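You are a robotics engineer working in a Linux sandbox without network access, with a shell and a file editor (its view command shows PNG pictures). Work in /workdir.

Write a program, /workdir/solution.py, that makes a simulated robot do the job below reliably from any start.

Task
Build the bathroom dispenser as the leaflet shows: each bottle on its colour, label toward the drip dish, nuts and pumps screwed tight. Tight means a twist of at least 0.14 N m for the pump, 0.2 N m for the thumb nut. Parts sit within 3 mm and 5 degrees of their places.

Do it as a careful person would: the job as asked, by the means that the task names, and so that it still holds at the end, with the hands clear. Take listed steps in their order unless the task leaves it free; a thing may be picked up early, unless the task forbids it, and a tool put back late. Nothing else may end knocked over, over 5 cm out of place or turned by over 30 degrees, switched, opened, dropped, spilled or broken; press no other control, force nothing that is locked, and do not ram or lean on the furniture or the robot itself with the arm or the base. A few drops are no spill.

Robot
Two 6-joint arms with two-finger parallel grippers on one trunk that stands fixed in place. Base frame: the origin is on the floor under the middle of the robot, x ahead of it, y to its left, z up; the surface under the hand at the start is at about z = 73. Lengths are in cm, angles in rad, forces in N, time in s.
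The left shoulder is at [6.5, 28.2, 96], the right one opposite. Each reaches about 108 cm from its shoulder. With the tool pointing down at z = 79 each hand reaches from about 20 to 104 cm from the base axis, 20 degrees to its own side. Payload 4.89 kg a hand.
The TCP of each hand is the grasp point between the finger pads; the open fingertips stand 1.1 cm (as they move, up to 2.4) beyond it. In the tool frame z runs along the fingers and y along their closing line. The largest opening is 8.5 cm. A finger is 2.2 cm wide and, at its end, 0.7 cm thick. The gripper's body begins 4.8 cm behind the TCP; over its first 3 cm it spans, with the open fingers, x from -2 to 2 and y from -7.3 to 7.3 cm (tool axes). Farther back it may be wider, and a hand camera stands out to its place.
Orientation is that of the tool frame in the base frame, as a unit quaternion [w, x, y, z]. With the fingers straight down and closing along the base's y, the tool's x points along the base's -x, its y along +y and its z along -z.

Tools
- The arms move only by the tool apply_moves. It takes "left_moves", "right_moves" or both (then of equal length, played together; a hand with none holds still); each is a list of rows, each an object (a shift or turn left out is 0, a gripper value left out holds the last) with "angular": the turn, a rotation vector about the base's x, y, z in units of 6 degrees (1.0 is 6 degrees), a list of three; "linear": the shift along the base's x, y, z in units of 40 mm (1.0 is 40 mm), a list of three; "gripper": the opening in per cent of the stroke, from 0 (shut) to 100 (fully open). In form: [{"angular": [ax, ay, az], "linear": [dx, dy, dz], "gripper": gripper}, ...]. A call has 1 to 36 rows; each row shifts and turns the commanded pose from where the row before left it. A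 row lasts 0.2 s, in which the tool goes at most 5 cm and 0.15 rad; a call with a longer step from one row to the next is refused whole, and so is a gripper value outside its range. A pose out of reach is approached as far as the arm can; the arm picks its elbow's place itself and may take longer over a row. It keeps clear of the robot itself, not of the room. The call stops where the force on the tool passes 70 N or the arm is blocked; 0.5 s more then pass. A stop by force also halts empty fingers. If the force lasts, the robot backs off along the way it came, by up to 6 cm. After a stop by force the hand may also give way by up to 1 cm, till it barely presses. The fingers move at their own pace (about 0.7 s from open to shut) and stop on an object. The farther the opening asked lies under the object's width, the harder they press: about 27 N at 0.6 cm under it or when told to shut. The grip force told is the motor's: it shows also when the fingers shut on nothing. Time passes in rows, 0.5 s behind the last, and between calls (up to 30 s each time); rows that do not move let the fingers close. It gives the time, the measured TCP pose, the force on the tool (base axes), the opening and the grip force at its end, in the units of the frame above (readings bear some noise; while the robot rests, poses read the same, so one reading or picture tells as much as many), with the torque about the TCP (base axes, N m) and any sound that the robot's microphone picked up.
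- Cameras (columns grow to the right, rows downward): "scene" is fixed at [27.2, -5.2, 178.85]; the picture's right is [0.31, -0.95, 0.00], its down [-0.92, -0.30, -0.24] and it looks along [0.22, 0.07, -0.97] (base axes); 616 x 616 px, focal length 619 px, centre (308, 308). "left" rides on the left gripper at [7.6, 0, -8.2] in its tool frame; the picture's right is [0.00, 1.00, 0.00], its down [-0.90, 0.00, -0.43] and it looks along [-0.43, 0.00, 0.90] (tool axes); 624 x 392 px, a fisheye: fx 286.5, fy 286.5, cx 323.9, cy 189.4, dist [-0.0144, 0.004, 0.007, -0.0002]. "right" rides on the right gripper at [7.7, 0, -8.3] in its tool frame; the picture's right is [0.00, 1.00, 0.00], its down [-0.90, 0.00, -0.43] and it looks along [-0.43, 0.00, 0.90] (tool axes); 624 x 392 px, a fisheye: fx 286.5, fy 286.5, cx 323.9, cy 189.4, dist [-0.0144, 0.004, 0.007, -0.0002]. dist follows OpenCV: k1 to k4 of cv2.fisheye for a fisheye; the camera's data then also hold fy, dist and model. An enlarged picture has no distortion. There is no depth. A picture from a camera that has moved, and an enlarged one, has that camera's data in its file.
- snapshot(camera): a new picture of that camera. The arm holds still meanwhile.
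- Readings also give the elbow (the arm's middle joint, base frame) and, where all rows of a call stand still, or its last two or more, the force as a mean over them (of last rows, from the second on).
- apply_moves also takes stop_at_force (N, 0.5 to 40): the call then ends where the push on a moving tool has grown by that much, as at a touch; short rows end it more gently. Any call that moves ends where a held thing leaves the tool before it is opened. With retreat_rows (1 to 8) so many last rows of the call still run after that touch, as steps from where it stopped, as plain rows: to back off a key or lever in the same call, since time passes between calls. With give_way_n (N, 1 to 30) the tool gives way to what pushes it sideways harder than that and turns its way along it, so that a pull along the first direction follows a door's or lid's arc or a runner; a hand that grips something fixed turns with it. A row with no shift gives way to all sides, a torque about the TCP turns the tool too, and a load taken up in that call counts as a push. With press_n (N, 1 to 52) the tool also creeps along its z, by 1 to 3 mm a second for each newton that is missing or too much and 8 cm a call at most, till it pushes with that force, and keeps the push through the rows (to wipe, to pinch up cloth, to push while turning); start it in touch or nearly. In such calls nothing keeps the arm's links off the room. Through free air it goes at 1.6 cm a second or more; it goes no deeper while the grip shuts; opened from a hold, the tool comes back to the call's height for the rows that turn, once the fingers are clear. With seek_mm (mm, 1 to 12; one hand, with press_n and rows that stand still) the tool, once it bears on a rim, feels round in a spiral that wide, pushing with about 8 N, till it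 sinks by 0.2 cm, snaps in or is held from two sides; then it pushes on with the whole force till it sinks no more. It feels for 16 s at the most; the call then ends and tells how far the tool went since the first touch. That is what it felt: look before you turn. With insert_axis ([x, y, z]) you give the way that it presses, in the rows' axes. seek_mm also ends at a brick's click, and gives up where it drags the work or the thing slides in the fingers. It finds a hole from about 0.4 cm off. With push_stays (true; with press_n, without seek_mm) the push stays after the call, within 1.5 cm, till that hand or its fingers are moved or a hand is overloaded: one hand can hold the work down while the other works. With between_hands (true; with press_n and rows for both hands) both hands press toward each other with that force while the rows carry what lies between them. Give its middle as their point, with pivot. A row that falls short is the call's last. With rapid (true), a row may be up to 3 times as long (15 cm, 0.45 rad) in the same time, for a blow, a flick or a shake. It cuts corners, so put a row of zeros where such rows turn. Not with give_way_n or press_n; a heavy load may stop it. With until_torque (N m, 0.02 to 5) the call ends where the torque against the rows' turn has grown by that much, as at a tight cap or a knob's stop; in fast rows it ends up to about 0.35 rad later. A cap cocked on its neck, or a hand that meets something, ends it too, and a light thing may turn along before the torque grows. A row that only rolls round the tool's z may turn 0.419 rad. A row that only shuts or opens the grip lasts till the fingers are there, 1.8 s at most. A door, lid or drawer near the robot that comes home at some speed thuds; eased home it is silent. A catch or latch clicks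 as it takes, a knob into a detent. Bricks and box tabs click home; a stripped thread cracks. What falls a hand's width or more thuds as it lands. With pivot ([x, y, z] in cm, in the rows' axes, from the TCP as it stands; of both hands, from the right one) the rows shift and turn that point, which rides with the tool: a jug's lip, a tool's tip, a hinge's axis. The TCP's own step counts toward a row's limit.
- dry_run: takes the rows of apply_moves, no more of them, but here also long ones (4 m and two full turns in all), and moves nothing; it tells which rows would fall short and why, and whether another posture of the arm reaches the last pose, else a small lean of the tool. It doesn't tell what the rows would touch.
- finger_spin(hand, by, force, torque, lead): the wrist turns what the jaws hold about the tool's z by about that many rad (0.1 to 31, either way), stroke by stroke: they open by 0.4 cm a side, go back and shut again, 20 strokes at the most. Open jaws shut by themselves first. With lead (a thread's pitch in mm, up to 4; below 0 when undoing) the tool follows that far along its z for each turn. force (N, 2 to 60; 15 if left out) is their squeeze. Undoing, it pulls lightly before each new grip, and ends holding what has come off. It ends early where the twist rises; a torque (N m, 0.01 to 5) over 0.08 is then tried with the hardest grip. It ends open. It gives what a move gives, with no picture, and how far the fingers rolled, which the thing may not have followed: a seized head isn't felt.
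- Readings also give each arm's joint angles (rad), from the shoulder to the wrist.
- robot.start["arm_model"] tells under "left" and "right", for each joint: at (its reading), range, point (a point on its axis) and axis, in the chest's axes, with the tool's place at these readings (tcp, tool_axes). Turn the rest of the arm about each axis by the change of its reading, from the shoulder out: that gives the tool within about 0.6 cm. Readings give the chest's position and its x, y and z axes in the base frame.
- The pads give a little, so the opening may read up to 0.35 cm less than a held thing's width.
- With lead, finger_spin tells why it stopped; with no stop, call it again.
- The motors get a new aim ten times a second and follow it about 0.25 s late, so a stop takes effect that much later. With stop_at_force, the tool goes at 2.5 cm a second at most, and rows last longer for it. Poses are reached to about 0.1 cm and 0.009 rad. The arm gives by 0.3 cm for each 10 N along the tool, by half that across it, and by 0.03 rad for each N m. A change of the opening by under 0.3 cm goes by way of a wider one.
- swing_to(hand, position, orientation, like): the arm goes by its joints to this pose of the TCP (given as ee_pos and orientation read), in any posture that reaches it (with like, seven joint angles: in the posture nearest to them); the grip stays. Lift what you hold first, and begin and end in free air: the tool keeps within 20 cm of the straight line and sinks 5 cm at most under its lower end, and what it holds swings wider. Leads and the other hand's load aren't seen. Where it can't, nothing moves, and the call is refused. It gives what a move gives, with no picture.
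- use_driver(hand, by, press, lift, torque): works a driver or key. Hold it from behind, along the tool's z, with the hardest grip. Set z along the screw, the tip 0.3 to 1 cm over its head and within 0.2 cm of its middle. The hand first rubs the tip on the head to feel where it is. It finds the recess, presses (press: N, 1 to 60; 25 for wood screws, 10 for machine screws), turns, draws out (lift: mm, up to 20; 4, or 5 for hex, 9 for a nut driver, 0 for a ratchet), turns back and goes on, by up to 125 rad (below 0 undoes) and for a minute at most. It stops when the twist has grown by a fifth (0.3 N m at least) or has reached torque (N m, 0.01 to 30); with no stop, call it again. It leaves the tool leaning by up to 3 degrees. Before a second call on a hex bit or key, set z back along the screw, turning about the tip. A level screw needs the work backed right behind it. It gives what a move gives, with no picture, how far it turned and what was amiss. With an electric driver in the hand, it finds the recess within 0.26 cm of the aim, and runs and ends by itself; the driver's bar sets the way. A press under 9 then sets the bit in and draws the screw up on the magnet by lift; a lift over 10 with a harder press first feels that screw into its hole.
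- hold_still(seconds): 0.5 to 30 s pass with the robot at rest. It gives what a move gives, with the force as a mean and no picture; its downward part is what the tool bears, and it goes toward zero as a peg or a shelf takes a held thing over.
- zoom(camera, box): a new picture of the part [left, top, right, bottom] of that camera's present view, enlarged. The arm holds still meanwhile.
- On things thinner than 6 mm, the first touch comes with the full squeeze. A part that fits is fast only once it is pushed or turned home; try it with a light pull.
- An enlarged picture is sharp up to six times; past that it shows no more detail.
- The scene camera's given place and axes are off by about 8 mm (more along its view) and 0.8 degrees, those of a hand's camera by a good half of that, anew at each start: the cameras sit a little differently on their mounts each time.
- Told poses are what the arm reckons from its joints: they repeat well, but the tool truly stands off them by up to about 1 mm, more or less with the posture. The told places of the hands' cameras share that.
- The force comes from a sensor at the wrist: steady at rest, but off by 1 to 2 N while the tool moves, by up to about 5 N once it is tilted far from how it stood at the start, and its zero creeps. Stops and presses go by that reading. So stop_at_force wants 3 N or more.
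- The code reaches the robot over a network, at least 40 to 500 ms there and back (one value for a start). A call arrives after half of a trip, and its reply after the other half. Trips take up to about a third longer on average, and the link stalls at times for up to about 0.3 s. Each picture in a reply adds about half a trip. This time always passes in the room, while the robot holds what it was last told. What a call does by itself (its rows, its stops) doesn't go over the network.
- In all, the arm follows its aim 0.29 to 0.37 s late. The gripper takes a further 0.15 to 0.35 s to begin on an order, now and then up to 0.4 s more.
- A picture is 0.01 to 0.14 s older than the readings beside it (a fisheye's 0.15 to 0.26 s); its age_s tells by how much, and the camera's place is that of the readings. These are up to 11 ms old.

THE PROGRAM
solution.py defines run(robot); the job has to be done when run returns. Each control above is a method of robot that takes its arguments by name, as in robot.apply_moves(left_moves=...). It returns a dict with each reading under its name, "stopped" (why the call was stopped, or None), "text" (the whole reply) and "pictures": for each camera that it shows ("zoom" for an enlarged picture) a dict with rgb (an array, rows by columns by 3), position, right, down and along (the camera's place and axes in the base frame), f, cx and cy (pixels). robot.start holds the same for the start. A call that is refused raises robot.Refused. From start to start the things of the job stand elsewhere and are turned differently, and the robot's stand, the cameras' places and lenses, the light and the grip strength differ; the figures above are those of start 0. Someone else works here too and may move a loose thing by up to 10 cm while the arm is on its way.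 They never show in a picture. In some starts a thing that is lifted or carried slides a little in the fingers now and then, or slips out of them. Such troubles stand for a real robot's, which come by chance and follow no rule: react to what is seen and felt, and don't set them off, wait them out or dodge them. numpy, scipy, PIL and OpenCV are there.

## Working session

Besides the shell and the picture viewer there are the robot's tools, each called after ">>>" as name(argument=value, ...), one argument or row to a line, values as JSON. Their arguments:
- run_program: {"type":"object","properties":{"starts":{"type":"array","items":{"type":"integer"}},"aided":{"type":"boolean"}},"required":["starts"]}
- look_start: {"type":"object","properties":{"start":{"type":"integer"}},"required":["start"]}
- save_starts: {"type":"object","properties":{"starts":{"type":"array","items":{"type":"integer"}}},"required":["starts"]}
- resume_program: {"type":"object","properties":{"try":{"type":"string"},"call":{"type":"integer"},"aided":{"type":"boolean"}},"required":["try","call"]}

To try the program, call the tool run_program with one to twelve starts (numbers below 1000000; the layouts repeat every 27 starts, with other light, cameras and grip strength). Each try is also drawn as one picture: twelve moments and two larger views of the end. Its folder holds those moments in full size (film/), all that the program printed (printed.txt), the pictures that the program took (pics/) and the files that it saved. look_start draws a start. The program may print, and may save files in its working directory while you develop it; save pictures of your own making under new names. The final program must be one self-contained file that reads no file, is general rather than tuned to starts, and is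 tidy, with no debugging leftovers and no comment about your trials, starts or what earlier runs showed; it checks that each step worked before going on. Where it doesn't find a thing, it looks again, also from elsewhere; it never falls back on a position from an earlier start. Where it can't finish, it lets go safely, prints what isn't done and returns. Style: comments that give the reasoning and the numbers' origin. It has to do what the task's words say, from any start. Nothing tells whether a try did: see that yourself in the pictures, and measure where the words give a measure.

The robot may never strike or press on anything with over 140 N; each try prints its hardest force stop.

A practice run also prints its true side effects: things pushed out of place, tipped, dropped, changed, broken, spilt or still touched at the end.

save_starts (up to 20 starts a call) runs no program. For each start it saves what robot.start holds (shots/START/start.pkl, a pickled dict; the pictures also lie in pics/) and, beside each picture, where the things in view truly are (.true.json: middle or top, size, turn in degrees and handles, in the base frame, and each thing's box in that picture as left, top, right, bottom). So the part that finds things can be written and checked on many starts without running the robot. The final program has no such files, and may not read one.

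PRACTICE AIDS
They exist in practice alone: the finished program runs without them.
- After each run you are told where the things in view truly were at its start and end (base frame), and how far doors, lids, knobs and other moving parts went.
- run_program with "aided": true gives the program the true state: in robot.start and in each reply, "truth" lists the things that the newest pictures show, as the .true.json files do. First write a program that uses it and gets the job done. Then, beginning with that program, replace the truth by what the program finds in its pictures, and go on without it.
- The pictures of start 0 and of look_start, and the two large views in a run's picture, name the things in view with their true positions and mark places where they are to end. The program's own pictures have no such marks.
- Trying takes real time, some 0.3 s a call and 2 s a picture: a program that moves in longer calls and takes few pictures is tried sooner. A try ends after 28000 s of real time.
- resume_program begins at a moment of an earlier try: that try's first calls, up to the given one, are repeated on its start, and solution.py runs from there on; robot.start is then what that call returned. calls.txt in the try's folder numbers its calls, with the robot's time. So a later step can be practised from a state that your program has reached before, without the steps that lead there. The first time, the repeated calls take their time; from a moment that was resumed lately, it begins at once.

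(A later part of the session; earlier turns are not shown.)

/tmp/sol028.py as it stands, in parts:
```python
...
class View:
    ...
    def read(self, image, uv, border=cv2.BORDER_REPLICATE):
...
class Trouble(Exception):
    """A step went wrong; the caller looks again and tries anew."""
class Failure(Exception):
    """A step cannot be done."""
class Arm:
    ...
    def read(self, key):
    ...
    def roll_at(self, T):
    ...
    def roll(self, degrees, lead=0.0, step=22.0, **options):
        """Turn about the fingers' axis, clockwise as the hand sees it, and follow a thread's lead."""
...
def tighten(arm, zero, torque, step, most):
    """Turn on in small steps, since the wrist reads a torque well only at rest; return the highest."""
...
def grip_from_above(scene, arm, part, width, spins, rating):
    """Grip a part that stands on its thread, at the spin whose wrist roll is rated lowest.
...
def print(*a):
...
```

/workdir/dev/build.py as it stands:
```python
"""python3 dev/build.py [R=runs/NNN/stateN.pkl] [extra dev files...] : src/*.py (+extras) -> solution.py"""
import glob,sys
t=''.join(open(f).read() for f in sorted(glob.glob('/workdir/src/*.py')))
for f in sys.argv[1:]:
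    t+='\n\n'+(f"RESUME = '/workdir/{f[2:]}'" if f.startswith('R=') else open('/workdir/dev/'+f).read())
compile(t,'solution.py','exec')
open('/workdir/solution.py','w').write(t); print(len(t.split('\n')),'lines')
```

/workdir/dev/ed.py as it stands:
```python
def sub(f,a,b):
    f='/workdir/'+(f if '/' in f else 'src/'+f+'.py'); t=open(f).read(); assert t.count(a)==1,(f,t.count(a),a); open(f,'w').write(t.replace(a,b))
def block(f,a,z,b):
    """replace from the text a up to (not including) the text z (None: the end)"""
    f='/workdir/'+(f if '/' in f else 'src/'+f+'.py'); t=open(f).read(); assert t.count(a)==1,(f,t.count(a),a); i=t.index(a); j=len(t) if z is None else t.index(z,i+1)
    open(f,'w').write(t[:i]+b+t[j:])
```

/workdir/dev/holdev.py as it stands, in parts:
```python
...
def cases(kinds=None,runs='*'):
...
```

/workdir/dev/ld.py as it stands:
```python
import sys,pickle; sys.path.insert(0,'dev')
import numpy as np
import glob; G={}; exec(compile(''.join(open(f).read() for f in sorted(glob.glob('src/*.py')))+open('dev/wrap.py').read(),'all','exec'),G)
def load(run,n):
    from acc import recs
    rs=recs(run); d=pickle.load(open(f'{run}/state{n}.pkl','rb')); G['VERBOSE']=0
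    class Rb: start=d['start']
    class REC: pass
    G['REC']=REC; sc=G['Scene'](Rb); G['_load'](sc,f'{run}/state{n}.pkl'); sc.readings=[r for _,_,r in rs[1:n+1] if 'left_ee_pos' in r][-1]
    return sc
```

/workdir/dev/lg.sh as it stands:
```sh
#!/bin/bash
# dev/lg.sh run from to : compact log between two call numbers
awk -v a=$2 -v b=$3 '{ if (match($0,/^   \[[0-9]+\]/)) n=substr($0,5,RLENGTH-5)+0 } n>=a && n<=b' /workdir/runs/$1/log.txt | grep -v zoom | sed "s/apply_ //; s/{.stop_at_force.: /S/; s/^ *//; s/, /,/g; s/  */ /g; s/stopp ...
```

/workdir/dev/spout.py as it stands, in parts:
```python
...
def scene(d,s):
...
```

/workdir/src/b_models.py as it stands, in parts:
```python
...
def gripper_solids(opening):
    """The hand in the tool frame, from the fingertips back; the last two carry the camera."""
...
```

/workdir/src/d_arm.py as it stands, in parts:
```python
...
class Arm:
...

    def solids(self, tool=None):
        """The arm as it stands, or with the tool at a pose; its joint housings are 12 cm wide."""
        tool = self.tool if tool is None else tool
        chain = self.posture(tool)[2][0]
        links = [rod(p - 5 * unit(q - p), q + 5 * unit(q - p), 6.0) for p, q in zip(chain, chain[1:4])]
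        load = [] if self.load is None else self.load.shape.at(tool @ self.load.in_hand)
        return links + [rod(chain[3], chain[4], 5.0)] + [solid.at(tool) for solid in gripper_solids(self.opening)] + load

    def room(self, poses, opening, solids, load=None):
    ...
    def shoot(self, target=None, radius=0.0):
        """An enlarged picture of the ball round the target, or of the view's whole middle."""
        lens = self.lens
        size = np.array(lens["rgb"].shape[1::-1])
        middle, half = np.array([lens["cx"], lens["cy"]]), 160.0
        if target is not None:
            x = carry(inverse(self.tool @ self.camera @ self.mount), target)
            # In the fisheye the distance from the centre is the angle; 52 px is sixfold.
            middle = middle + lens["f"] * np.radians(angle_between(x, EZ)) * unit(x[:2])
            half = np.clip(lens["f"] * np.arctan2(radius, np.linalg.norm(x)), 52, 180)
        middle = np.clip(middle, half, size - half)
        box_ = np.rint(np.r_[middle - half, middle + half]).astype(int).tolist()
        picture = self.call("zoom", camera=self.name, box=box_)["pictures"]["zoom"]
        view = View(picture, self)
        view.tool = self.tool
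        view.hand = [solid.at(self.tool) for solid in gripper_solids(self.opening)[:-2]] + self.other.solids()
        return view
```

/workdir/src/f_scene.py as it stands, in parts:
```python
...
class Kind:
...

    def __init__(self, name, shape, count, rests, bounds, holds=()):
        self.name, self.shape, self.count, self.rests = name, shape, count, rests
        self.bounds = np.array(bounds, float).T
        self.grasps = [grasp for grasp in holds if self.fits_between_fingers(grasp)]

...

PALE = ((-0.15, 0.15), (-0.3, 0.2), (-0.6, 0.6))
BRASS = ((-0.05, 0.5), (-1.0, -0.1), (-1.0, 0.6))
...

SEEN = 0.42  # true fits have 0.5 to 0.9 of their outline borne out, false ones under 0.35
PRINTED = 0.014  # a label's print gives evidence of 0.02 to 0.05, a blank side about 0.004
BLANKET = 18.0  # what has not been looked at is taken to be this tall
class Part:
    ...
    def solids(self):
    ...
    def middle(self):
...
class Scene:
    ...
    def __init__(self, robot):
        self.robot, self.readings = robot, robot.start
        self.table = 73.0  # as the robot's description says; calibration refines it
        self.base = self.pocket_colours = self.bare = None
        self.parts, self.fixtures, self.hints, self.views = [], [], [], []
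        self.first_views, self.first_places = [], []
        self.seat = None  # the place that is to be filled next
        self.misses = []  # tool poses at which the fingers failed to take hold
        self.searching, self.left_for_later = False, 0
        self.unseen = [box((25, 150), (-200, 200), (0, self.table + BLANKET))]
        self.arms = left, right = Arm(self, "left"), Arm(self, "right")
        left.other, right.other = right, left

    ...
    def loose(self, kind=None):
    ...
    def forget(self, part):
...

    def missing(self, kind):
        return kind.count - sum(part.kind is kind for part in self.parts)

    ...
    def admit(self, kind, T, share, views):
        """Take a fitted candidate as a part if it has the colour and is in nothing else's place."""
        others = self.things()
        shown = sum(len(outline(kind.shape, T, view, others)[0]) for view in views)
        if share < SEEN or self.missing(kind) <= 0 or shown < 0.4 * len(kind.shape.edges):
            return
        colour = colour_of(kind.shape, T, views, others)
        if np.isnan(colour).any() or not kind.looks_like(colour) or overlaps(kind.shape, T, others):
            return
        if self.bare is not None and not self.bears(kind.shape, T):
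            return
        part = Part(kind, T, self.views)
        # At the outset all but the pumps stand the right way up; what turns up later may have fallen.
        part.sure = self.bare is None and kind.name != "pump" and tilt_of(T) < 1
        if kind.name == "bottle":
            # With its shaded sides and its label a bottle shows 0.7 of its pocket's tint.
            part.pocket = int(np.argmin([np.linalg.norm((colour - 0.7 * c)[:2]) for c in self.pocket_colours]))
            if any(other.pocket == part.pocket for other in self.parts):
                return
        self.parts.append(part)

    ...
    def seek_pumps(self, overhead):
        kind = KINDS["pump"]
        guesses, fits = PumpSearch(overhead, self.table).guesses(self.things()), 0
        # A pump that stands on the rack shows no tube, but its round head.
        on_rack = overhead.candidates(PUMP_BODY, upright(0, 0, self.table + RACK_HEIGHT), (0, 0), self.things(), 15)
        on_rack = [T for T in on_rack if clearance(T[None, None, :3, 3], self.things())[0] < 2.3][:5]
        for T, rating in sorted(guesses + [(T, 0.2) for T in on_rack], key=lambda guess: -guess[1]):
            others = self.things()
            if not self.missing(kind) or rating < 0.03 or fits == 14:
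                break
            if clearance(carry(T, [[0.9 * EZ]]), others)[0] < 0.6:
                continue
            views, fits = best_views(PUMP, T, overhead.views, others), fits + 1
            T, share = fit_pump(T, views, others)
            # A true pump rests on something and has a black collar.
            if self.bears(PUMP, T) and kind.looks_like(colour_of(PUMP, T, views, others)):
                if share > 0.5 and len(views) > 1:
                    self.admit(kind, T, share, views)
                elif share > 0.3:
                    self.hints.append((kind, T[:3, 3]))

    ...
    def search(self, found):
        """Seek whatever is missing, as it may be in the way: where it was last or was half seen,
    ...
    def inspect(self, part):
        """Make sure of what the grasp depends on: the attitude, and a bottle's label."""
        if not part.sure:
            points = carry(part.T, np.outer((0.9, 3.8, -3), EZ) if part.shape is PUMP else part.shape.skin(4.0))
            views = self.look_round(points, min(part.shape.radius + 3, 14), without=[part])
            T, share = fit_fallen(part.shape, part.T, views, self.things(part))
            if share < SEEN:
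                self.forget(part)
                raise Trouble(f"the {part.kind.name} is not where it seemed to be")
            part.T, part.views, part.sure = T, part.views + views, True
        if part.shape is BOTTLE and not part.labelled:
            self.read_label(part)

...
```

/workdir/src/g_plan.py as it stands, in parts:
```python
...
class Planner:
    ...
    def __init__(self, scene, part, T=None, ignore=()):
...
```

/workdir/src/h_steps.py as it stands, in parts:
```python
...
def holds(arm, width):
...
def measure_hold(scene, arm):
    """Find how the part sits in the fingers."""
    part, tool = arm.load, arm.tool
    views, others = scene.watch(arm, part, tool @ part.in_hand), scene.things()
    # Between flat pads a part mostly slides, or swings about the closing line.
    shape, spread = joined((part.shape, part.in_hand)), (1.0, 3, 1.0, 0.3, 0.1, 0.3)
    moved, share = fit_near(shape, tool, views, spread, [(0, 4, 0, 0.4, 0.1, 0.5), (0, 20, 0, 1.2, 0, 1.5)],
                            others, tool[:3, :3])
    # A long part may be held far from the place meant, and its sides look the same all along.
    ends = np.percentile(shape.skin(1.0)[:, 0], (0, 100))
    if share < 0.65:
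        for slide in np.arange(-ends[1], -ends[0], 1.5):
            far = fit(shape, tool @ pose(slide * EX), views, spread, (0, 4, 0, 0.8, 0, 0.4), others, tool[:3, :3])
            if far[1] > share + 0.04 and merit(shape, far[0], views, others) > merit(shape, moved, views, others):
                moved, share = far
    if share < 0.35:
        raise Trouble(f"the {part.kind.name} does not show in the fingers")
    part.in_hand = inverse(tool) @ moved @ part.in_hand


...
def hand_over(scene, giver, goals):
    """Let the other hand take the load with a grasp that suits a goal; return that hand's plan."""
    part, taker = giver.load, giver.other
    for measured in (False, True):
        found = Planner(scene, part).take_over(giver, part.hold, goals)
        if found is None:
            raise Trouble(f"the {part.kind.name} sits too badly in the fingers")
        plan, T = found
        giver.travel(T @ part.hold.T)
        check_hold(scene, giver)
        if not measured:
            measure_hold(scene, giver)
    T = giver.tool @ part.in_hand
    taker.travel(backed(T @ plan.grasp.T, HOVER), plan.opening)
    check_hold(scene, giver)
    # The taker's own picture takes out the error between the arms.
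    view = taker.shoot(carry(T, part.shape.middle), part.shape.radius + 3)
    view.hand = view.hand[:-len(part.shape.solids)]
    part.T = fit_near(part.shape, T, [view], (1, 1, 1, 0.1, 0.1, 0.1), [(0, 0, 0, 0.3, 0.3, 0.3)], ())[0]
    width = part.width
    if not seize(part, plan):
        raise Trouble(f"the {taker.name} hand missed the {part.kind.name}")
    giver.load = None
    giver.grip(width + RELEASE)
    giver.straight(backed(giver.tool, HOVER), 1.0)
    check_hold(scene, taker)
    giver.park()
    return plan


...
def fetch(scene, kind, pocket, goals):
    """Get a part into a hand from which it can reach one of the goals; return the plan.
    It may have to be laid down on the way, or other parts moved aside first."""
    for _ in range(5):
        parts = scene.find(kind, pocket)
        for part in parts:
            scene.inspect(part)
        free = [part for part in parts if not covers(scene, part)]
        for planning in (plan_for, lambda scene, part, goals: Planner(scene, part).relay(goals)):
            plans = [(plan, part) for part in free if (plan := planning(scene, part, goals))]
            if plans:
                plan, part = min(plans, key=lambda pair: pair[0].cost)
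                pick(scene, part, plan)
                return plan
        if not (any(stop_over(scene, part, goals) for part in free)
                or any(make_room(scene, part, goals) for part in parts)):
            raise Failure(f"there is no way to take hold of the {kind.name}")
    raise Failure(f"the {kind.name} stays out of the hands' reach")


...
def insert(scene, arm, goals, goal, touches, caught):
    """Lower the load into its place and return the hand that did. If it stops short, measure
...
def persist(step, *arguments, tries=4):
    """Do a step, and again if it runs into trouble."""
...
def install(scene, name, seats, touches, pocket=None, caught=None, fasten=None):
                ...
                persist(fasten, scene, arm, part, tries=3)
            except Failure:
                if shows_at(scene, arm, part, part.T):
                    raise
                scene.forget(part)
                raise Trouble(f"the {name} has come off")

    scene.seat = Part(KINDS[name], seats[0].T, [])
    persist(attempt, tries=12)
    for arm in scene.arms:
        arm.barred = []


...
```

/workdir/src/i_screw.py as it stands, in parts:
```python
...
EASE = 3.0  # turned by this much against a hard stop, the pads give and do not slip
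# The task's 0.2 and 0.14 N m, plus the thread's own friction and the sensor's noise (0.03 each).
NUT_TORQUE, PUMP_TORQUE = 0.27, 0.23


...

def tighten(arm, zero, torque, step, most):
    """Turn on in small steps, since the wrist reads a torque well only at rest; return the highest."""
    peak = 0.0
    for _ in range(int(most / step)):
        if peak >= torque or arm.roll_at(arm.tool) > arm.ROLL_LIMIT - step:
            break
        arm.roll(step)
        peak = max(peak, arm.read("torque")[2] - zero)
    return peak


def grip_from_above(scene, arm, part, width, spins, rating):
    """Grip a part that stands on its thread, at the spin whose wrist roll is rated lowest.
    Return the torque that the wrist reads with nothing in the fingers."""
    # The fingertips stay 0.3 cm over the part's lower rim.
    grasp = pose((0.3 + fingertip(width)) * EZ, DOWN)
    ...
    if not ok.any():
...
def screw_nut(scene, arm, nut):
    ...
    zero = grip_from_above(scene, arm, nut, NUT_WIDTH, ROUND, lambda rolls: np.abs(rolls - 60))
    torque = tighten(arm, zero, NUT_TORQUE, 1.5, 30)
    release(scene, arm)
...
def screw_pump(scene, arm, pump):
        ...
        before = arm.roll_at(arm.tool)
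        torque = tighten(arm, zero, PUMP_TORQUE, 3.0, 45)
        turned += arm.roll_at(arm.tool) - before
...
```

View /workdir/dev/v.png

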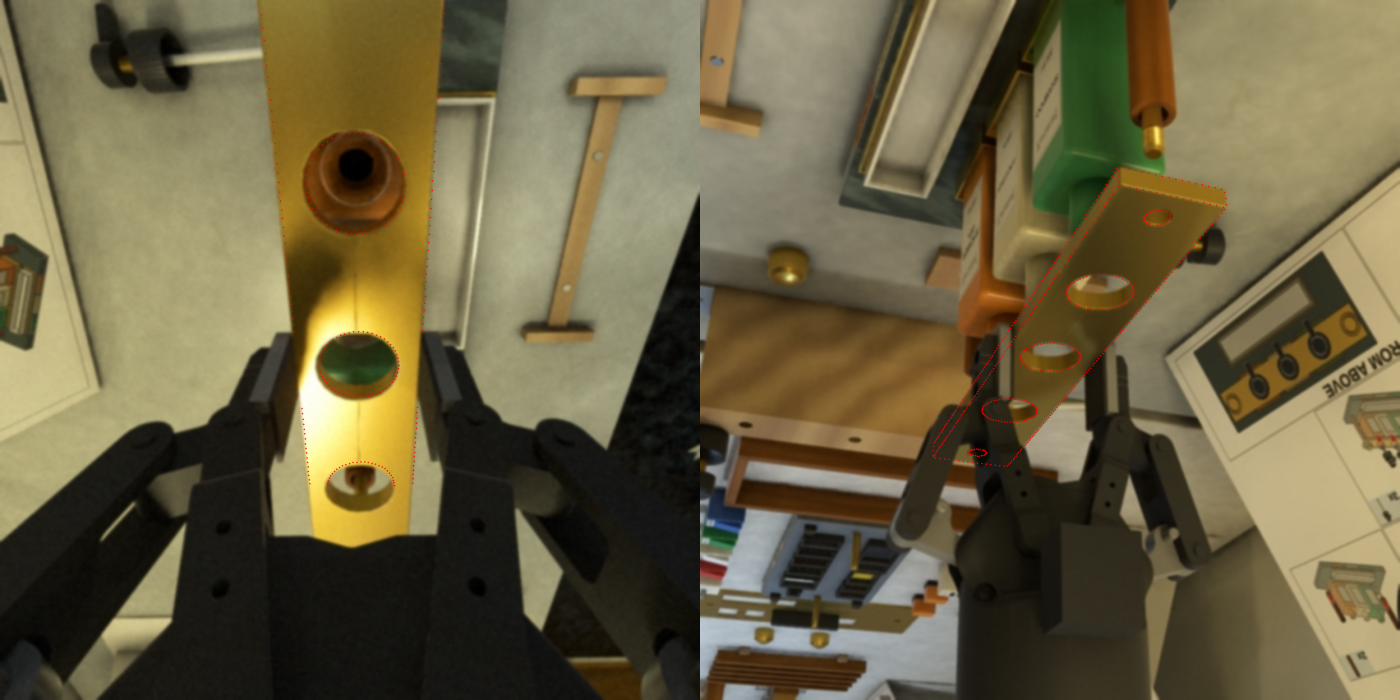

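```bash
cd /workdir; python3 - <<'E'
import sys; sys.path.insert(0,'dev')
from ed import *
sub('d_arm','''        load = [] if self.load is None else self.load.shape.at(tool @ self.load.in_hand)
        return links + [rod(chain[3], chain[4], 5.0)] + [solid.at(tool) for solid in gripper_solids(self.opening)] + load
''','''        hand = [solid.at(tool) for solid in gripper_solids(self.opening)]
        load = self.load.shape.at(tool @ self.load.in_hand) if loaded and self.load else []
        return links + [rod(chain[3], chain[4], 5.0)] + hand + load
''')
sub('d_arm','def solids(self, tool=None):','def solids(self, tool=None, loaded=True):')
sub('d_arm','''[:-2]] + self.other.solids()
''','''[:-2]]
        view.hand += self.other.solids(loaded=False)
''')
sub('h_steps','''    view.hand = view.hand[:-len(part.shape.solids)]
''','')
E
python3 dev/holdev.py bar,pump,nut,dish,sleeve,bottle > /tmp/hd.txt; cut -c1-130 /tmp/hd.txt
```

```text
start10 57 dish before [-0.03 -0.05 -0.06] old [ 0.04 -0.04 -0.  ] new [ 0.04 -0.04  0.03] [0.76] 3
start10 72 bottle before [-0.03 -0.06 -0.26] old [ 0.02  0.07 -0.25] new [ 0.04  0.08 -0.25] [0.71] 3
start10 93 bottle before [-0.08 -0.   -0.17] old [-0.01  0.01 -0.16] new [-0.04  0.08 -0.14] [0.73] 3
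start10 116 bottle before [-0.08  0.11 -0.19] old [-0.03  0.09 -0.15] new [ 0.    0.09 -0.12] [0.78] 3
start10 134 sleeve before [-0.09  0.03 -0.1 ] old [-0.06  0.1   0.  ] new [-0.02  0.14 -0.07] [0.94] 3
start10 149 sleeve before [-0.01 -0.02 -0.14] old [-0.02  0.01 -0.13] new [-0.    0.03 -0.13] [0.82] 3
start10 165 bar before [-0.04  0.18 -0.09] old [ 0.14  0.05  0.01] new [ 0.06  0.03 -0.1 ] [0.68, 0.7, 0.68] 5
start10 172 bar before [ 0.09  0.01 -0.02] old [ 0.08  0.1   0.06] new [-0.01  0.02 -0.12] [0.68, 0.69, 0.68] 5
start10 179 bar before [ 0.07  0.05  0.09] old [ 0.08  0.05  0.04] new [-0.   -0.03 -0.13] [0.68, 0.69, 0.7] 5
start10 186 bar before [ 0.15  0.12 -0.03] old [ 0.12  0.1  -0.02] new [ 0.05  0.03 -0.19] [0.71] 3
start10 193 bar before [ 0.13  0.12 -0.02] old [ 0.14  0.12 -0.02] new [ 0.06  0.07 -0.19] [0.68, 0.68, 0.69] 5
start10 200 bar before [ 0.07  0.06  0.02] old [ 0.09  0.08  0.05] new [ 0.01  0.01 -0.12] [0.69, 0.69, 0.69] 5
start10 207 bar before [ 0.12  0.12  0.07] old [ 0.09  0.1   0.07] new [ 0.02  0.03 -0.1 ] [0.71] 3
start10 223 nut before [ 0.04  0.12 -0.29] old [ 0.05  0.18 -0.23] new [ 0.05  0.18 -0.23] [0.92] 3
start10 261 pump before [ 0.14  0.03  0.07] old [ 0.12  0.08 -0.08] new [ 0.04  0.05  0.04] [0.69, 0.68] 4
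start10 286 nut before [-0.02  0.02 -0.1 ] old [ 0.07  0.06 -0.2 ] new [ 0.06  0.06 -0.19] [0.85] 3
start10 333 pump before [ 0.08  0.1  -0.18] old [ 0.09  0.16 -0.14] new [ 0.07  0.16 -0.16] [0.78] 3
start10 398 pump before [ 0.25  0.12 -0.18] old [ 0.27  0.11 -0.13] new [ 0.14  0.09 -0.14] [0.73] 3
start10 455 pump before [ 0.02  0.01 -0.24] old [ 0.12  0.   -0.11] new [ 0.07 -0.02 -0.12] [0.73] 3
start14 57 dish before [ 0.06 -0.29 -0.26] old [ 0.04 -0.23 -0.06] new [ 0.04 -0.23 -0.09] [0.76] 3
start14 74 bottle before [ 0.01 -0.18  0.01] old [-0.02 -0.19 -0.33] new [-0.04 -0.19 -0.13] [0.68, 0.71, 0.71] 5
start14 93 bottle before [ 0.07  0.01  0.53] old [ 0.01 -0.12 -0.23] new [ 0.   -0.07 -0.02] [0.49, 0.64, 0.65, 0.29] 9
start14 112 bottle before [ 0.   -0.05 -0.24] old [-0.1  -0.21 -0.21] new [-0.03 -0.21 -0.21] [0.68, 0.68, 0.68] 5
start14 133 bottle before [ 0.24  0.03 -0.25] old [ 0.08 -0.18 -0.13] new [ 0.07 -0.19 -0.12] [0.69, 0.79] 4
start14 151 sleeve before [ 0.12  0.05 -0.11] old [ 0.09 -0.12 -0.11] new [ 0.07 -0.14 -0.08] [0.94] 3
start14 167 sleeve before [ 0.06  0.09 -0.13] old [ 0.08 -0.09 -0.19] new [ 0.05 -0.03  0.01] [] 2
start14 183 bar before [ 0.08 -0.08 -0.11] old [ 0.06 -0.1  -0.04] new [ 0.03 -0.17 -0.15] [0.79] 3
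start14 190 bar before [ 0.08 -0.06 -0.07] old [ 0.08 -0.09 -0.06] new [ 0.05 -0.17 -0.18] [0.79] 3
start14 205 nut before [ 0.04  0.04 -0.23] old [ 0.06 -0.14 -0.28] new [ 0.01 -0.13 -0.23] [0.86] 3
start14 252 nut before [ 0.15 -0.   -0.22] old [ 0.03 -0.1  -0.13] new [ 0.14 -0.21 -0.22] [0.57, 0.8] 4
start14 318 pump before [ 0.1  -0.05 -0.25] old [ 0.29 -0.27 -0.06] new [ 0.06 -0.19 -0.13] [0.71] 3
start14 372 pump before [-0.07  0.04 -0.08] old [-0.07  0.05 -0.17] new [ 0.09 -0.2  -0.19] [0.66, 0.78] 4
start14 433 pump before [ 0.   -0.04  0.17] old [ 0.3  -0.01  0.11] new [ 0.03 -0.1   0.05] [0.68, 0.66, 0.68] 5
start15 58 dish before [-0.06 -0.01 -0.1 ] old [-0.01  0.06 -0.03] new [ 0.01  0.02 -0.09] [0.79] 3
start15 73 bottle before [-0.08  0.16  0.26] old [-0.05  0.18 -0.06] new [ 0.    0.17 -0.07] [0.66, 0.68, 0.67] 5
start15 92 bottle before [-0.04  0.03 -0.19] old [ 0.04  0.07 -0.18] new [ 0.01  0.1  -0.15] [0.72] 3
start15 111 bottle before [-0.09 -0.12 -0.14] old [-0.02 -0.04 -0.04] new [-0.02 -0.02 -0.03] [0.73] 3
start15 128 sleeve before [-0.03  0.06 -0.07] old [-0.03  0.07 -0.08] new [-0.03  0.07 -0.05] [0.91] 3
start15 144 sleeve before [ 0.02 -0.07 -0.09] old [ 0.04 -0.06 -0.07] new [ 0.08 -0.03 -0.11] [0.86] 3
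start15 159 bar before [ 0.02 -0.04 -0.12] old [ 0.08 -6.09  0.04] new [ 0.03 -0.01 -0.13] [0.75] 3
start15 166 bar before [ 0.11 -6.04  0.14] old [ 0.  -5.9  0.9] new [ 0.   -5.9   0.89] [0.35, 0.51, 0.69] 5
start15 189 bar before [ 0.1   0.03 -0.07] old [ 0.13  0.02  0.02] new [ 0.09  0.04 -0.06] [0.81] 3
start15 204 nut before [-0.02 -0.02 -0.14] old [ 0.05  0.1  -0.23] new [ 0.02  0.07 -0.19] [0.9] 3
start15 242 nut before [ 0.04 -0.01 -0.11] old [ 0.11  0.04 -0.29] new [ 0.05  0.02 -0.17] [0.83] 3
start15 292 pump before [ 0.14  0.05 -0.16] old [ 0.17  0.09 -0.15] new [ 0.12  0.07 -0.22] [0.83] 3
start15 345 pump before [ 0.52  0.12 -0.08] old [ 0.48  0.16 -0.1 ] new [ 0.17  0.11 -0.15] [0.62, 0.72] 4
start15 400 pump before [ 0.06  0.06 -0.06] old [ 0.08  0.2  -0.07] new [ 0.09  0.14 -0.18] [] 2
start15 411 pump before [ 0.02 -0.03  0.14] old [ 0.17  0.01 -0.04] new [ 0.12  0.03 -0.07] [0.78] 3
_start3 57 dish before [-0.03 -0.   -0.13] old [ 0.08  0.06 -0.09] new [ 0.09  0.   -0.09] [0.77] 3
_start3 95 bottle before [-0.11  0.01 -0.12] old [-0.04  0.01 -0.1 ] new [-0.02  0.07 -0.06] [] 2
_start3 106 bottle before [ 0.12  0.03 -0.24] old [ 0.06  0.06 -0.18] new [ 0.04  0.06 -0.16] [0.78] 3
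_start3 130 bottle before [-0.03 -0.1  -0.15] old [ 0.02 -0.02 -0.17] new [ 0.04 -0.02 -0.13] [0.7, 0.7, 0.69] 5
_start3 149 bottle before [-0.04  0.16 -0.16] old [ 0.03  0.04 -0.12] new [ 0.05  0.03 -0.11] [0.77] 3
_start3 167 sleeve before [ 0.06 -0.03 -0.3 ] old [-0.01 -0.06 -0.17] new [-0.06 -0.1  -0.08] [0.75] 3
_start3 183 sleeve before [ 0.05  0.   -0.14] old [ 0.01  0.04 -0.11] new [ 0.04  0.05 -0.08] [] 2
_start3 199 bar before [ 0.08  0.1  -0.11] old [ 0.06  0.09 -0.08] new [ 0.04  0.08 -0.08] [0.82] 3
_start3 216 nut before [ 0.07 -0.03 -0.26] old [ 0.06  0.01 -0.23] new [ 0.01 -0.01 -0.16] [0.91] 3
_start3 256 nut before [ 0.08 -0.02 -0.25] old [ 0.11 -0.03 -0.38] new [ 0.12 -0.03 -0.4 ] [] 1
_start6 59 dish before [-0.06  0.08  0.1 ] old [-0.01 -0.   -0.09] new [-0.02 -0.01 -0.12] [0.77] 3
_start6 74 bottle before [-0.01  0.06 -0.33] old [-0.02 -0.02 -0.34] new [ 0.03 -0.02 -0.34] [0.65, 0.66, 0.65, 0.35] 9
_start7 57 dish before [ 0.04  0.03 -0.03] old [ 0.02  0.04 -0.07] new [ 0.02  0.01  0.01] [0.8] 3
_start7 72 bottle before [ 0.07 -0.08 -0.09] old [-0.01  0.05 -0.24] new [ 0.02  0.   -0.11] [0.75] 3
_start7 91 bottle before [ 0.12 -0.02 -0.07] old [ 0.06 -0.06  0.03] new [ 0.05 -0.04  0.04] [0.75] 3
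_start7 110 bottle before [ 0.1   0.01 -0.19] old [ 0.01 -0.03 -0.13] new [ 0.05  0.03 -0.13] [0.71] 3
_start7 127 sleeve before [ 0.03  0.02 -0.02] old [-0.   -0.05  0.09] new [ 0.05 -0.09  0.02] [0.91] 3
_start7 143 sleeve before [-0.05  0.01 -0.07] old [-0.    0.   -0.05] new [ 0.03  0.03 -0.08] [0.82] 3
_start7 159 bar before [ 0.09 -0.03 -0.12] old [ 0.08 -0.03 -0.02] new [ 0.07 -0.02 -0.04] [0.88] 3
_start7 175 nut before [ 0.07 -0.   -0.11] old [ 0.07  0.01 -0.11] new [ 0.08  0.01 -0.12] [0.87] 3
_start7 213 nut before [ 0.    0.01 -0.1 ] old [ 0.04 -0.02 -0.18] new [ 0.01 -0.05 -0.1 ] [0.89] 3
_start7 270 pump before [ 0.01  0.04 -0.16] old [ 0.06  0.02 -0.12] new [-0.01 -0.04 -0.14] [0.81] 3
_start7 328 pump before [ 0.14  0.03 -0.01] old [-0.03 -0.17  0.1 ] new [ 0.05  0.03 -0.04] [0.69, 0.69, 0.7] 5
_start7 339 pump before [ 0.07 -0.04 -0.11] old [ 0.05 -0.04 -0.07] new [-0.01 -0.02 -0.1 ] [0.73] 3
_start7 395 pump before [ 0.09  0.03 -0.01] old [ 0.01  0.01 -0.15] new [ 0.09 -0.08 -0.06] [0.71] 3
_start7 406 pump before [-0.02 -0.02 -0.02] old [ 0.05  0.03 -0.04] new [ 0.06  0.03 -0.13] [0.79] 3
```

```bash
cd /workdir; sed -i 's/    if share < 0.65:$/    if share < 0.99:/' src/h_steps.py; time python3 dev/holdev.py bar,pump,nut,dish,sleeve,bottle > /tmp/hd2.txt; python3 - <<'E'
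import re,numpy as np
for a,b in zip(open('/tmp/hd.txt'),open('/tmp/hd2.txt')):
    f=lambda s:np.array(re.search(r'new \[(.*?)\]',s).group(1).split(),float)
    if abs(f(a)-f(b)).max()>0.03: print(a[:125],'\n',b[:125])
E
```

```text
start15 73 bottle before [-0.08  0.16  0.26] old [-0.05  0.18 -0.06] new [ 0.    0.17 -0.07] [0.66, 0.68, 0.67] 5
 
 start15 73 bottle before [-0.08  0.16  0.26] old [-0.05  0.18 -0.06] new [-0.    0.11 -0.26] [0.66, 0.68, 0.67, 0.26] 9

_start3 167 sleeve before [ 0.06 -0.03 -0.3 ] old [-0.01 -0.06 -0.17] new [-0.06 -0.1  -0.08] [0.75] 3
 
 _start3 167 sleeve before [ 0.06 -0.03 -0.3 ] old [-0.01 -0.06 -0.17] new [-0.01 -0.02 -0.01] [0.75, 0.93, 0.94] 5

real	1m7.543s
user	1m59.665s
sys	0m0.622s
```

```bash
cd /workdir; sed -i 's/    if share < 0.99:$/    if share < 0.65:/' src/h_steps.py; dev/lg.sh 028_start26 0 2000 120 | grep -v -E "^\[" | tail -32 | cut -c1-110; python3 - <<'E'
import sys; sys.path.insert(0,'dev')
from ld import *
import glob
n=sorted(int(f.split('state')[-1][:-4]) for f in glob.glob('runs/028_start26/state*'))
print(n); sc=load('runs/028_start26',n[-1]); print(sc.bare.min(0),sc.bare.max(0),[(p.kind.name,p.middle.round(1)) for p in sc.loose()])
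E
```

```text
fit PUMP v3 s0.43 [40.69 44.43 79.41] yaw -149.6 tilt 37.6 d [0.02 0.01 0.01] 0.4
fit PUMP v1 s0.84 [ 65.26 -24.17 74.65] yaw -37.2 tilt 89.5 d [-0.08 -0.06 -0.04] 1.2
fit PUMP v1 s0.84 [ 56.45 -27.74 74.83] yaw 117.5 tilt 100.2 d [-0.05 -0.03 -0.06] 0.2
fit None v1 s0.61 [-0.01 0.1 -0.02] yaw 0.0 tilt 0.0 d [-0.01 0.1 -0.02] 0.0
fit None v2 s0.53 [ 55.32 -12.39 103.97] yaw 66.8 tilt 113.6 d [-0.07 -0.16 -0.19] 3.0
fit None v2 s0.77 [ 55.39 -12.3 104.13] yaw 70.0 tilt 118.2 d [-0.01 -0.06 -0.03] 2.3
fit PUMP v1 s0.91 [ 55.31 -7.38 105.37] yaw 9.4 tilt 58.2 d [-0.03 -0. 0.03] 1.6
fit None v1 s0.65 [-0.07 0.02 -0. ] yaw 0.0 tilt 0.0 d [-0.07 0.02 -0. ] 0.0
fit None v1 s0.82 [-0.04 0.16 0.03] yaw 0.0 tilt 0.0 d [-0.04 0.16 0.03] 0.0
fit None v2 s0.78 [ 68.58 2.1 101.11] yaw 159.1 tilt 179.2 d [ 0.09 0.05 -0.14] 0.6
fit None v1 s0.74 [-0.04 0.04 -0.04] yaw -0.0 tilt 0.0 d [-0.04 0.04 -0.04] 0.0
fit None v1 s0.76 [-0.06 0.11 0.03] yaw -0.0 tilt 0.0 d [-0.06 0.11 0.03] 0.0
fit PUMP v2 s0.84 [68.57 2.08 86.77] yaw -14.3 tilt 0.4 d [-0.05 0.05 -0.07] 0.8
The pump sits 0.7 mm and 0.4 degrees off its place.
The pump holds 0.23 N m after 542 degrees.
STATE pump 350
fit PUMP_TOP v3 s0.82 [ 65.31 -24.14 74.68] yaw -37.5 tilt 90.1 d [ 0.05 0.03 -0.01] 0.6
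fit PUMP v3 s0.81 [ 65.31 -24.14 74.67] yaw -37.3 tilt 89.9 d [-0. -0. 0.] 1.1
fit PUMP v1 s0.80 [ 65.35 -24.14 74.54] yaw -37.4 tilt 90.8 d [ 0.03 0. -0.13] 0.9
fit None v1 s0.70 [-0.01 0.15 -0.14] yaw -0.0 tilt 0.0 d [-0.01 0.15 -0.14] 0.0
fit None v2 s0.89 [ 60.26 -4.37 105.22] yaw -107.6 tilt 134.3 d [ 0.01 -0.06 0.04] 0.4
fit PUMP v1 s0.92 [ 60.54 -3.92 103.49] yaw -13.6 tilt 49.9 d [-0.03 0.09 -0.04] 1.9
fit None v1 s0.62 [-0.07 0.06 0. ] yaw 0.0 tilt 0.0 d [-0.07 0.06 0. ] 0.0
fit None v1 s0.69 [-0.05 0.24 -0.1 ] yaw 0.0 tilt 0.0 d [-0.05 0.24 -0.1 ] 0.0
fit None v2 s0.82 [ 68.59 -3.88 101.09] yaw 159.4 tilt 179.4 d [ 0.09 0.04 -0.12] 0.4
fit None v1 s0.72 [-0.06 0.03 -0.05] yaw 0.0 tilt 0.0 d [-0.06 0.03 -0.05] 0.0
fit None v1 s0.74 [-0.03 0.18 -0.06] yaw -0.0 tilt 0.0 d [-0.03 0.18 -0.06] 0.0
fit PUMP v2 s0.83 [68.61 -3.95 86.79] yaw -14.4 tilt 0.5 d [-0.02 0.03 -0.05] 0.5
The pump sits 0.3 mm and 0.5 degrees off its place.
The pump holds 0.24 N m after 539 degrees.
STATE pump 422
Not done,since there is no way to take hold of the pump: the pumps.
[47, 91, 110, 130, 150, 166, 182, 198, 231, 264, 350, 422]
[ 40.03 -57.97  72.94] [ 98.03  44.03  72.94] [('pump', array([ 38.7,  44. ,  78.2]))]
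```

```bash
cd /workdir; python3 - <<'E'
import sys; sys.path.insert(0,'dev')
from ed import *
sub('f_scene','''    def __init__(self, name, shape, count, rests, bounds, holds=()):
        self.name, self.shape, self.count, self.rests = name, shape, count, rests
''','''    def __init__(self, name, shape, count, rests, bounds, holds=()):
        self.name, self.shape, self.count, self.rests = name, shape, count, rests
        self.seen = 0.5 if shape is PUMP else SEEN  # a mottled, dark floor can pass for a pump at 0.45
''')
sub('f_scene','''SEEN = 0.42  # true fits have 0.5 to 0.9 of their outline borne out, false ones under 0.35
''','')
sub('f_scene','''PALE = (''','''SEEN = 0.42  # true fits have 0.5 to 0.9 of their outline borne out, false ones under 0.35
PALE = (''')
sub('f_scene','if share < SEEN or self.missing(kind) <= 0','if share < kind.seen or self.missing(kind) <= 0')
sub('f_scene','''            if share < SEEN:
                self.forget(part)''','''            if share < part.kind.seen:
                self.forget(part)''')
sub('f_scene','if share > 0.5 and len(views) > 1:','if share > kind.seen and len(views) > 1:')
sub('f_scene','''    def missing(self, kind):''','''    def doubt(self, part):
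        """Seek anew a part that no grasp suits. If it is found there again, it counts as a strange thing."""
        if any(np.linalg.norm(part.middle - place) < 3 for place in self.doubted):
            self.fixtures += part.solids
        self.doubted.append(part.middle)
        self.forget(part)

    def missing(self, kind):''')
sub('f_scene','''        self.searching, self.left''','''        self.doubted = []  # places of parts that no grasp suited
        self.searching, self.left''')
sub('h_steps','''            raise Failure(f"there is no way to take hold of the {kind.name}")
''','''            for part in parts:
                scene.doubt(part)
            raise Trouble(f"there is no way to take hold of the {kind.name}")
''')
sub('h_steps','persist(attempt, tries=12)','persist(attempt, tries=16)')
E
a=$(grep -n "holds 0.51" /tmp/l10 | cut -d: -f1); sed -n "$((a-14)),$((a))p" /tmp/l10 | cut -c1-130; a=$(grep -n "pump holds 0.34" /tmp/l15 | cut -d: -f1); sed -n "$((a-16)),$((a))p" /tmp/l15 | cut -c1-130;  a=$(grep -n "pump holds 0.24" /tmp/l15 | cut -d: -f1); sed -n "$((a-14)),$((a))p" /tmp/l15 | cut -c1-130
```

```text
[368] 1113s r n1 {'until_torque': 0.08} p[63.69,2.23,89.04] F[-0.4,0.9,-0.5] Tz0.05 op3.23/33.7 
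[369] 1114s r n1 p[63.69,2.23,89.04] F[0.4,0.7,0.2] Tz0.07 op3.23/34.0 
[370] 1115s r n1 p[63.7,2.21,89.03] F[0.3,0.5,0.0] Tz0.09 op3.23/34.1 
[371] 1116s r n1 p[63.71,2.21,89.03] F[-0.1,0.9,-0.5] Tz0.11 op3.23/33.5 
[372] 1118s r n1 p[63.71,2.2,89.03] F[-0.9,0.7,0.1] Tz0.15 op3.23/34.1 
[373] 1119s r n1 p[63.69,2.24,89.04] F[0.4,-0.6,-0.1] Tz0.18 op3.23/33.7 
[374] 1120s r n1 p[63.7,2.23,89.03] F[-0.1,0.8,0.2] Tz0.2 op3.23/34.0 
[375] 1121s r n1 p[63.71,2.22,89.03] F[-0.7,0.8,-0.1] Tz0.22 op3.23/34.0 
[376] 1122s r n1 p[63.71,2.21,89.03] F[-0.5,0.4,-0.1] Tz0.24 op3.23/33.6 
[377] 1123s r n1 p[63.69,2.25,89.03] F[0.2,-0.5,0.2] Tz0.24 op3.23/33.2 
[378] 1124s r n1 p[63.68,2.21,89.03] F[-0.1,0.9,-0.4] Tz0.24 op3.23/33.7 
[379] 1125s r n1 p[63.69,2.21,89.03] F[-1.0,0.7,0.3] Tz0.52 op3.23/33.9 
[380] 1127s r n1 p[63.69,2.2,89.03] F[-0.5,1.1,0.5] Tz-0.01 op4.68/0.1 
[381] 1129s r n7 p[63.63,2.28,96.08] F[-0.2,1.4,-0.4] Tz0.0 op4.68/0.0 
The pump holds 0.51 N m after 547 degrees.
[446] 1366s l n12 {'until_torque': 0.08} p[58.45,9.9,89.05] F[2.3,2.4,1.6] Tz0.05 op3.27/23.6 
[447] 1367s l n1 p[58.45,9.9,89.05] F[3.0,2.3,0.6] Tz0.08 op3.27/24.2 
[448] 1368s l n1 p[58.44,9.91,89.05] F[2.6,2.1,0.3] Tz0.1 op3.27/23.8 
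[449] 1370s l n1 p[58.43,9.92,89.04] F[2.9,2.2,0.3] Tz0.14 op3.27/23.7 
[450] 1371s l n1 p[58.42,9.93,89.04] F[2.6,2.5,0.2] Tz0.16 op3.27/23.8 
[451] 1372s l n1 p[58.43,9.91,89.04] F[3.0,2.8,0.3] Tz0.16 op3.27/23.7 
[452] 1373s l n1 p[58.42,9.93,89.04] F[3.0,2.7,0.2] Tz0.23 op3.27/23.9 
[453] 1374s l n1 p[58.43,9.92,89.03] F[2.3,4.7,0.5] Tz0.23 op3.27/23.8 
[454] 1376s l n1 p[58.43,9.92,89.03] F[2.5,2.6,0.1] Tz0.24 op3.27/23.9 
[455] 1377s l n1 p[58.39,9.89,89.01] F[3.6,2.5,0.5] Tz0.1 op3.27/24.3 
[456] 1378s l n1 p[58.33,9.88,89.02] F[0.8,2.0,0.1] Tz0.21 op3.27/24.4 
[457] 1379s l n1 p[58.34,9.88,89.02] F[0.0,0.8,0.6] Tz0.2 op3.25/23.7 
[458] 1380s l n1 p[58.37,9.87,89.01] F[0.1,0.9,0.4] Tz0.25 op3.25/23.9 
[459] 1382s l n1 p[58.37,9.87,89.01] F[0.1,1.2,0.1] Tz0.37 op3.25/24.1 
[460] 1383s l n1 p[58.38,9.87,89.01] F[0.1,0.8,-0.2] Tz0.0 op4.67/0.1 
[461] 1386s l n7 p[58.3,9.83,96.04] F[0.1,0.6,-0.1] Tz0.0 op4.67/0.2 
The pump holds 0.34 N m after 553 degrees.
[322] 1047s r n1 p[58.6,22.08,88.97] F[0.1,0.0,-0.6] Tz0.08 op3.25/23.9 
[323] 1048s r n1 p[58.6,22.08,88.97] F[0.3,0.0,-0.1] Tz0.12 op3.25/24.4 
[324] 1049s r n1 p[58.59,22.07,88.96] F[0.0,0.1,-0.3] Tz0.14 op3.25/24.3 
[325] 1051s r n1 p[58.59,22.07,88.96] F[0.1,0.5,-0.3] Tz-0.03 op4.67/0.1 
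[326] 1053s r n7 p[58.53,22.14,95.97] F[0.6,0.6,-1.0] Tz-0.03 op4.67/0.0 
[327] 1055s r n3 p[58.65,22.06,96.06] F[0.9,1.1,-0.5] Tz-0.03 op4.67/0.1 
[329] 1058s r n9 p[58.64,22.07,96.06] F[0.7,0.9,-0.4] Tz-0.03 op4.67/0.0 
[330] 1062s r n16 S7.0} p[58.65,22.07,89.05] F[1.0,0.6,0.1] Tz-0.01 op4.67/0.1 
[331] 1065s r n1 p[58.64,22.08,89.05] F[0.4,0.5,0.0] Tz0.01 op3.25/24.0 
[332] 1066s r n1 p[58.64,22.09,89.05] F[0.3,0.7,0.1] Tz0.16 op3.25/24.3 
[333] 1067s r n1 p[58.64,22.09,89.04] F[0.3,0.7,-0.1] Tz0.2 op3.25/23.9 
[334] 1068s r n1 p[58.64,22.09,89.04] F[0.7,0.3,-0.4] Tz0.23 op3.25/23.4 
[335] 1070s r n1 p[58.64,22.09,89.04] F[0.4,0.2,-0.2] Tz-0.02 op4.67/0.1 
[336] 1073s r n7 p[58.64,22.1,96.02] F[0.9,0.8,-0.7] Tz-0.03 op4.67/0.0 
The pump holds 0.24 N m after 538 degrees.
```

```bash
cd /workdir; python3 - <<'E'
import sys; sys.path.insert(0,'dev')
from ed import *
block('i_screw','def tighten(','def grip_from_above(','''def tighten(arm, zero, torque, step, most):
    """Turn on in small steps, since the wrist reads a torque well only at rest; return the highest."""
    peak, end = 0.0, min(arm.roll_at(arm.tool) + most, arm.ROLL_LIMIT - step)
    for _ in range(int(most / FINE)):
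        if peak >= torque or arm.roll_at(arm.tool) > end:
            break
        arm.roll(step if peak < 0.6 * torque else FINE)
        peak = max(peak, arm.read("torque")[2] - zero)
    return peak


''')
sub('i_screw','''# The task's 0.2 and 0.14 N m, plus the thread's own friction and the sensor's noise (0.03 each).
NUT_TORQUE, PUMP_TORQUE = 0.27, 0.23
''','''FINE = 1.5  # at a thread's end the torque rises by 0.1 N m for each degree
# The task's 0.2 and 0.14 N m, plus the thread's own friction and the sensor's noise (0.035 each).
NUT_TORQUE, PUMP_TORQUE = 0.27, 0.21
''')
sub('i_screw','tighten(arm, zero, NUT_TORQUE, 1.5, 30)','tighten(arm, zero, NUT_TORQUE, FINE, 30)')
sub('i_screw','tighten(arm, zero, PUMP_TORQUE, 3.0, 45)','tighten(arm, zero, PUMP_TORQUE, EASE, 45)')
E
python3 dev/build.py wrap.py; cp solution.py /tmp/sol030.py; python3 -m pyflakes solution.py 2>/dev/null | head
```

```text
2766 lines
```

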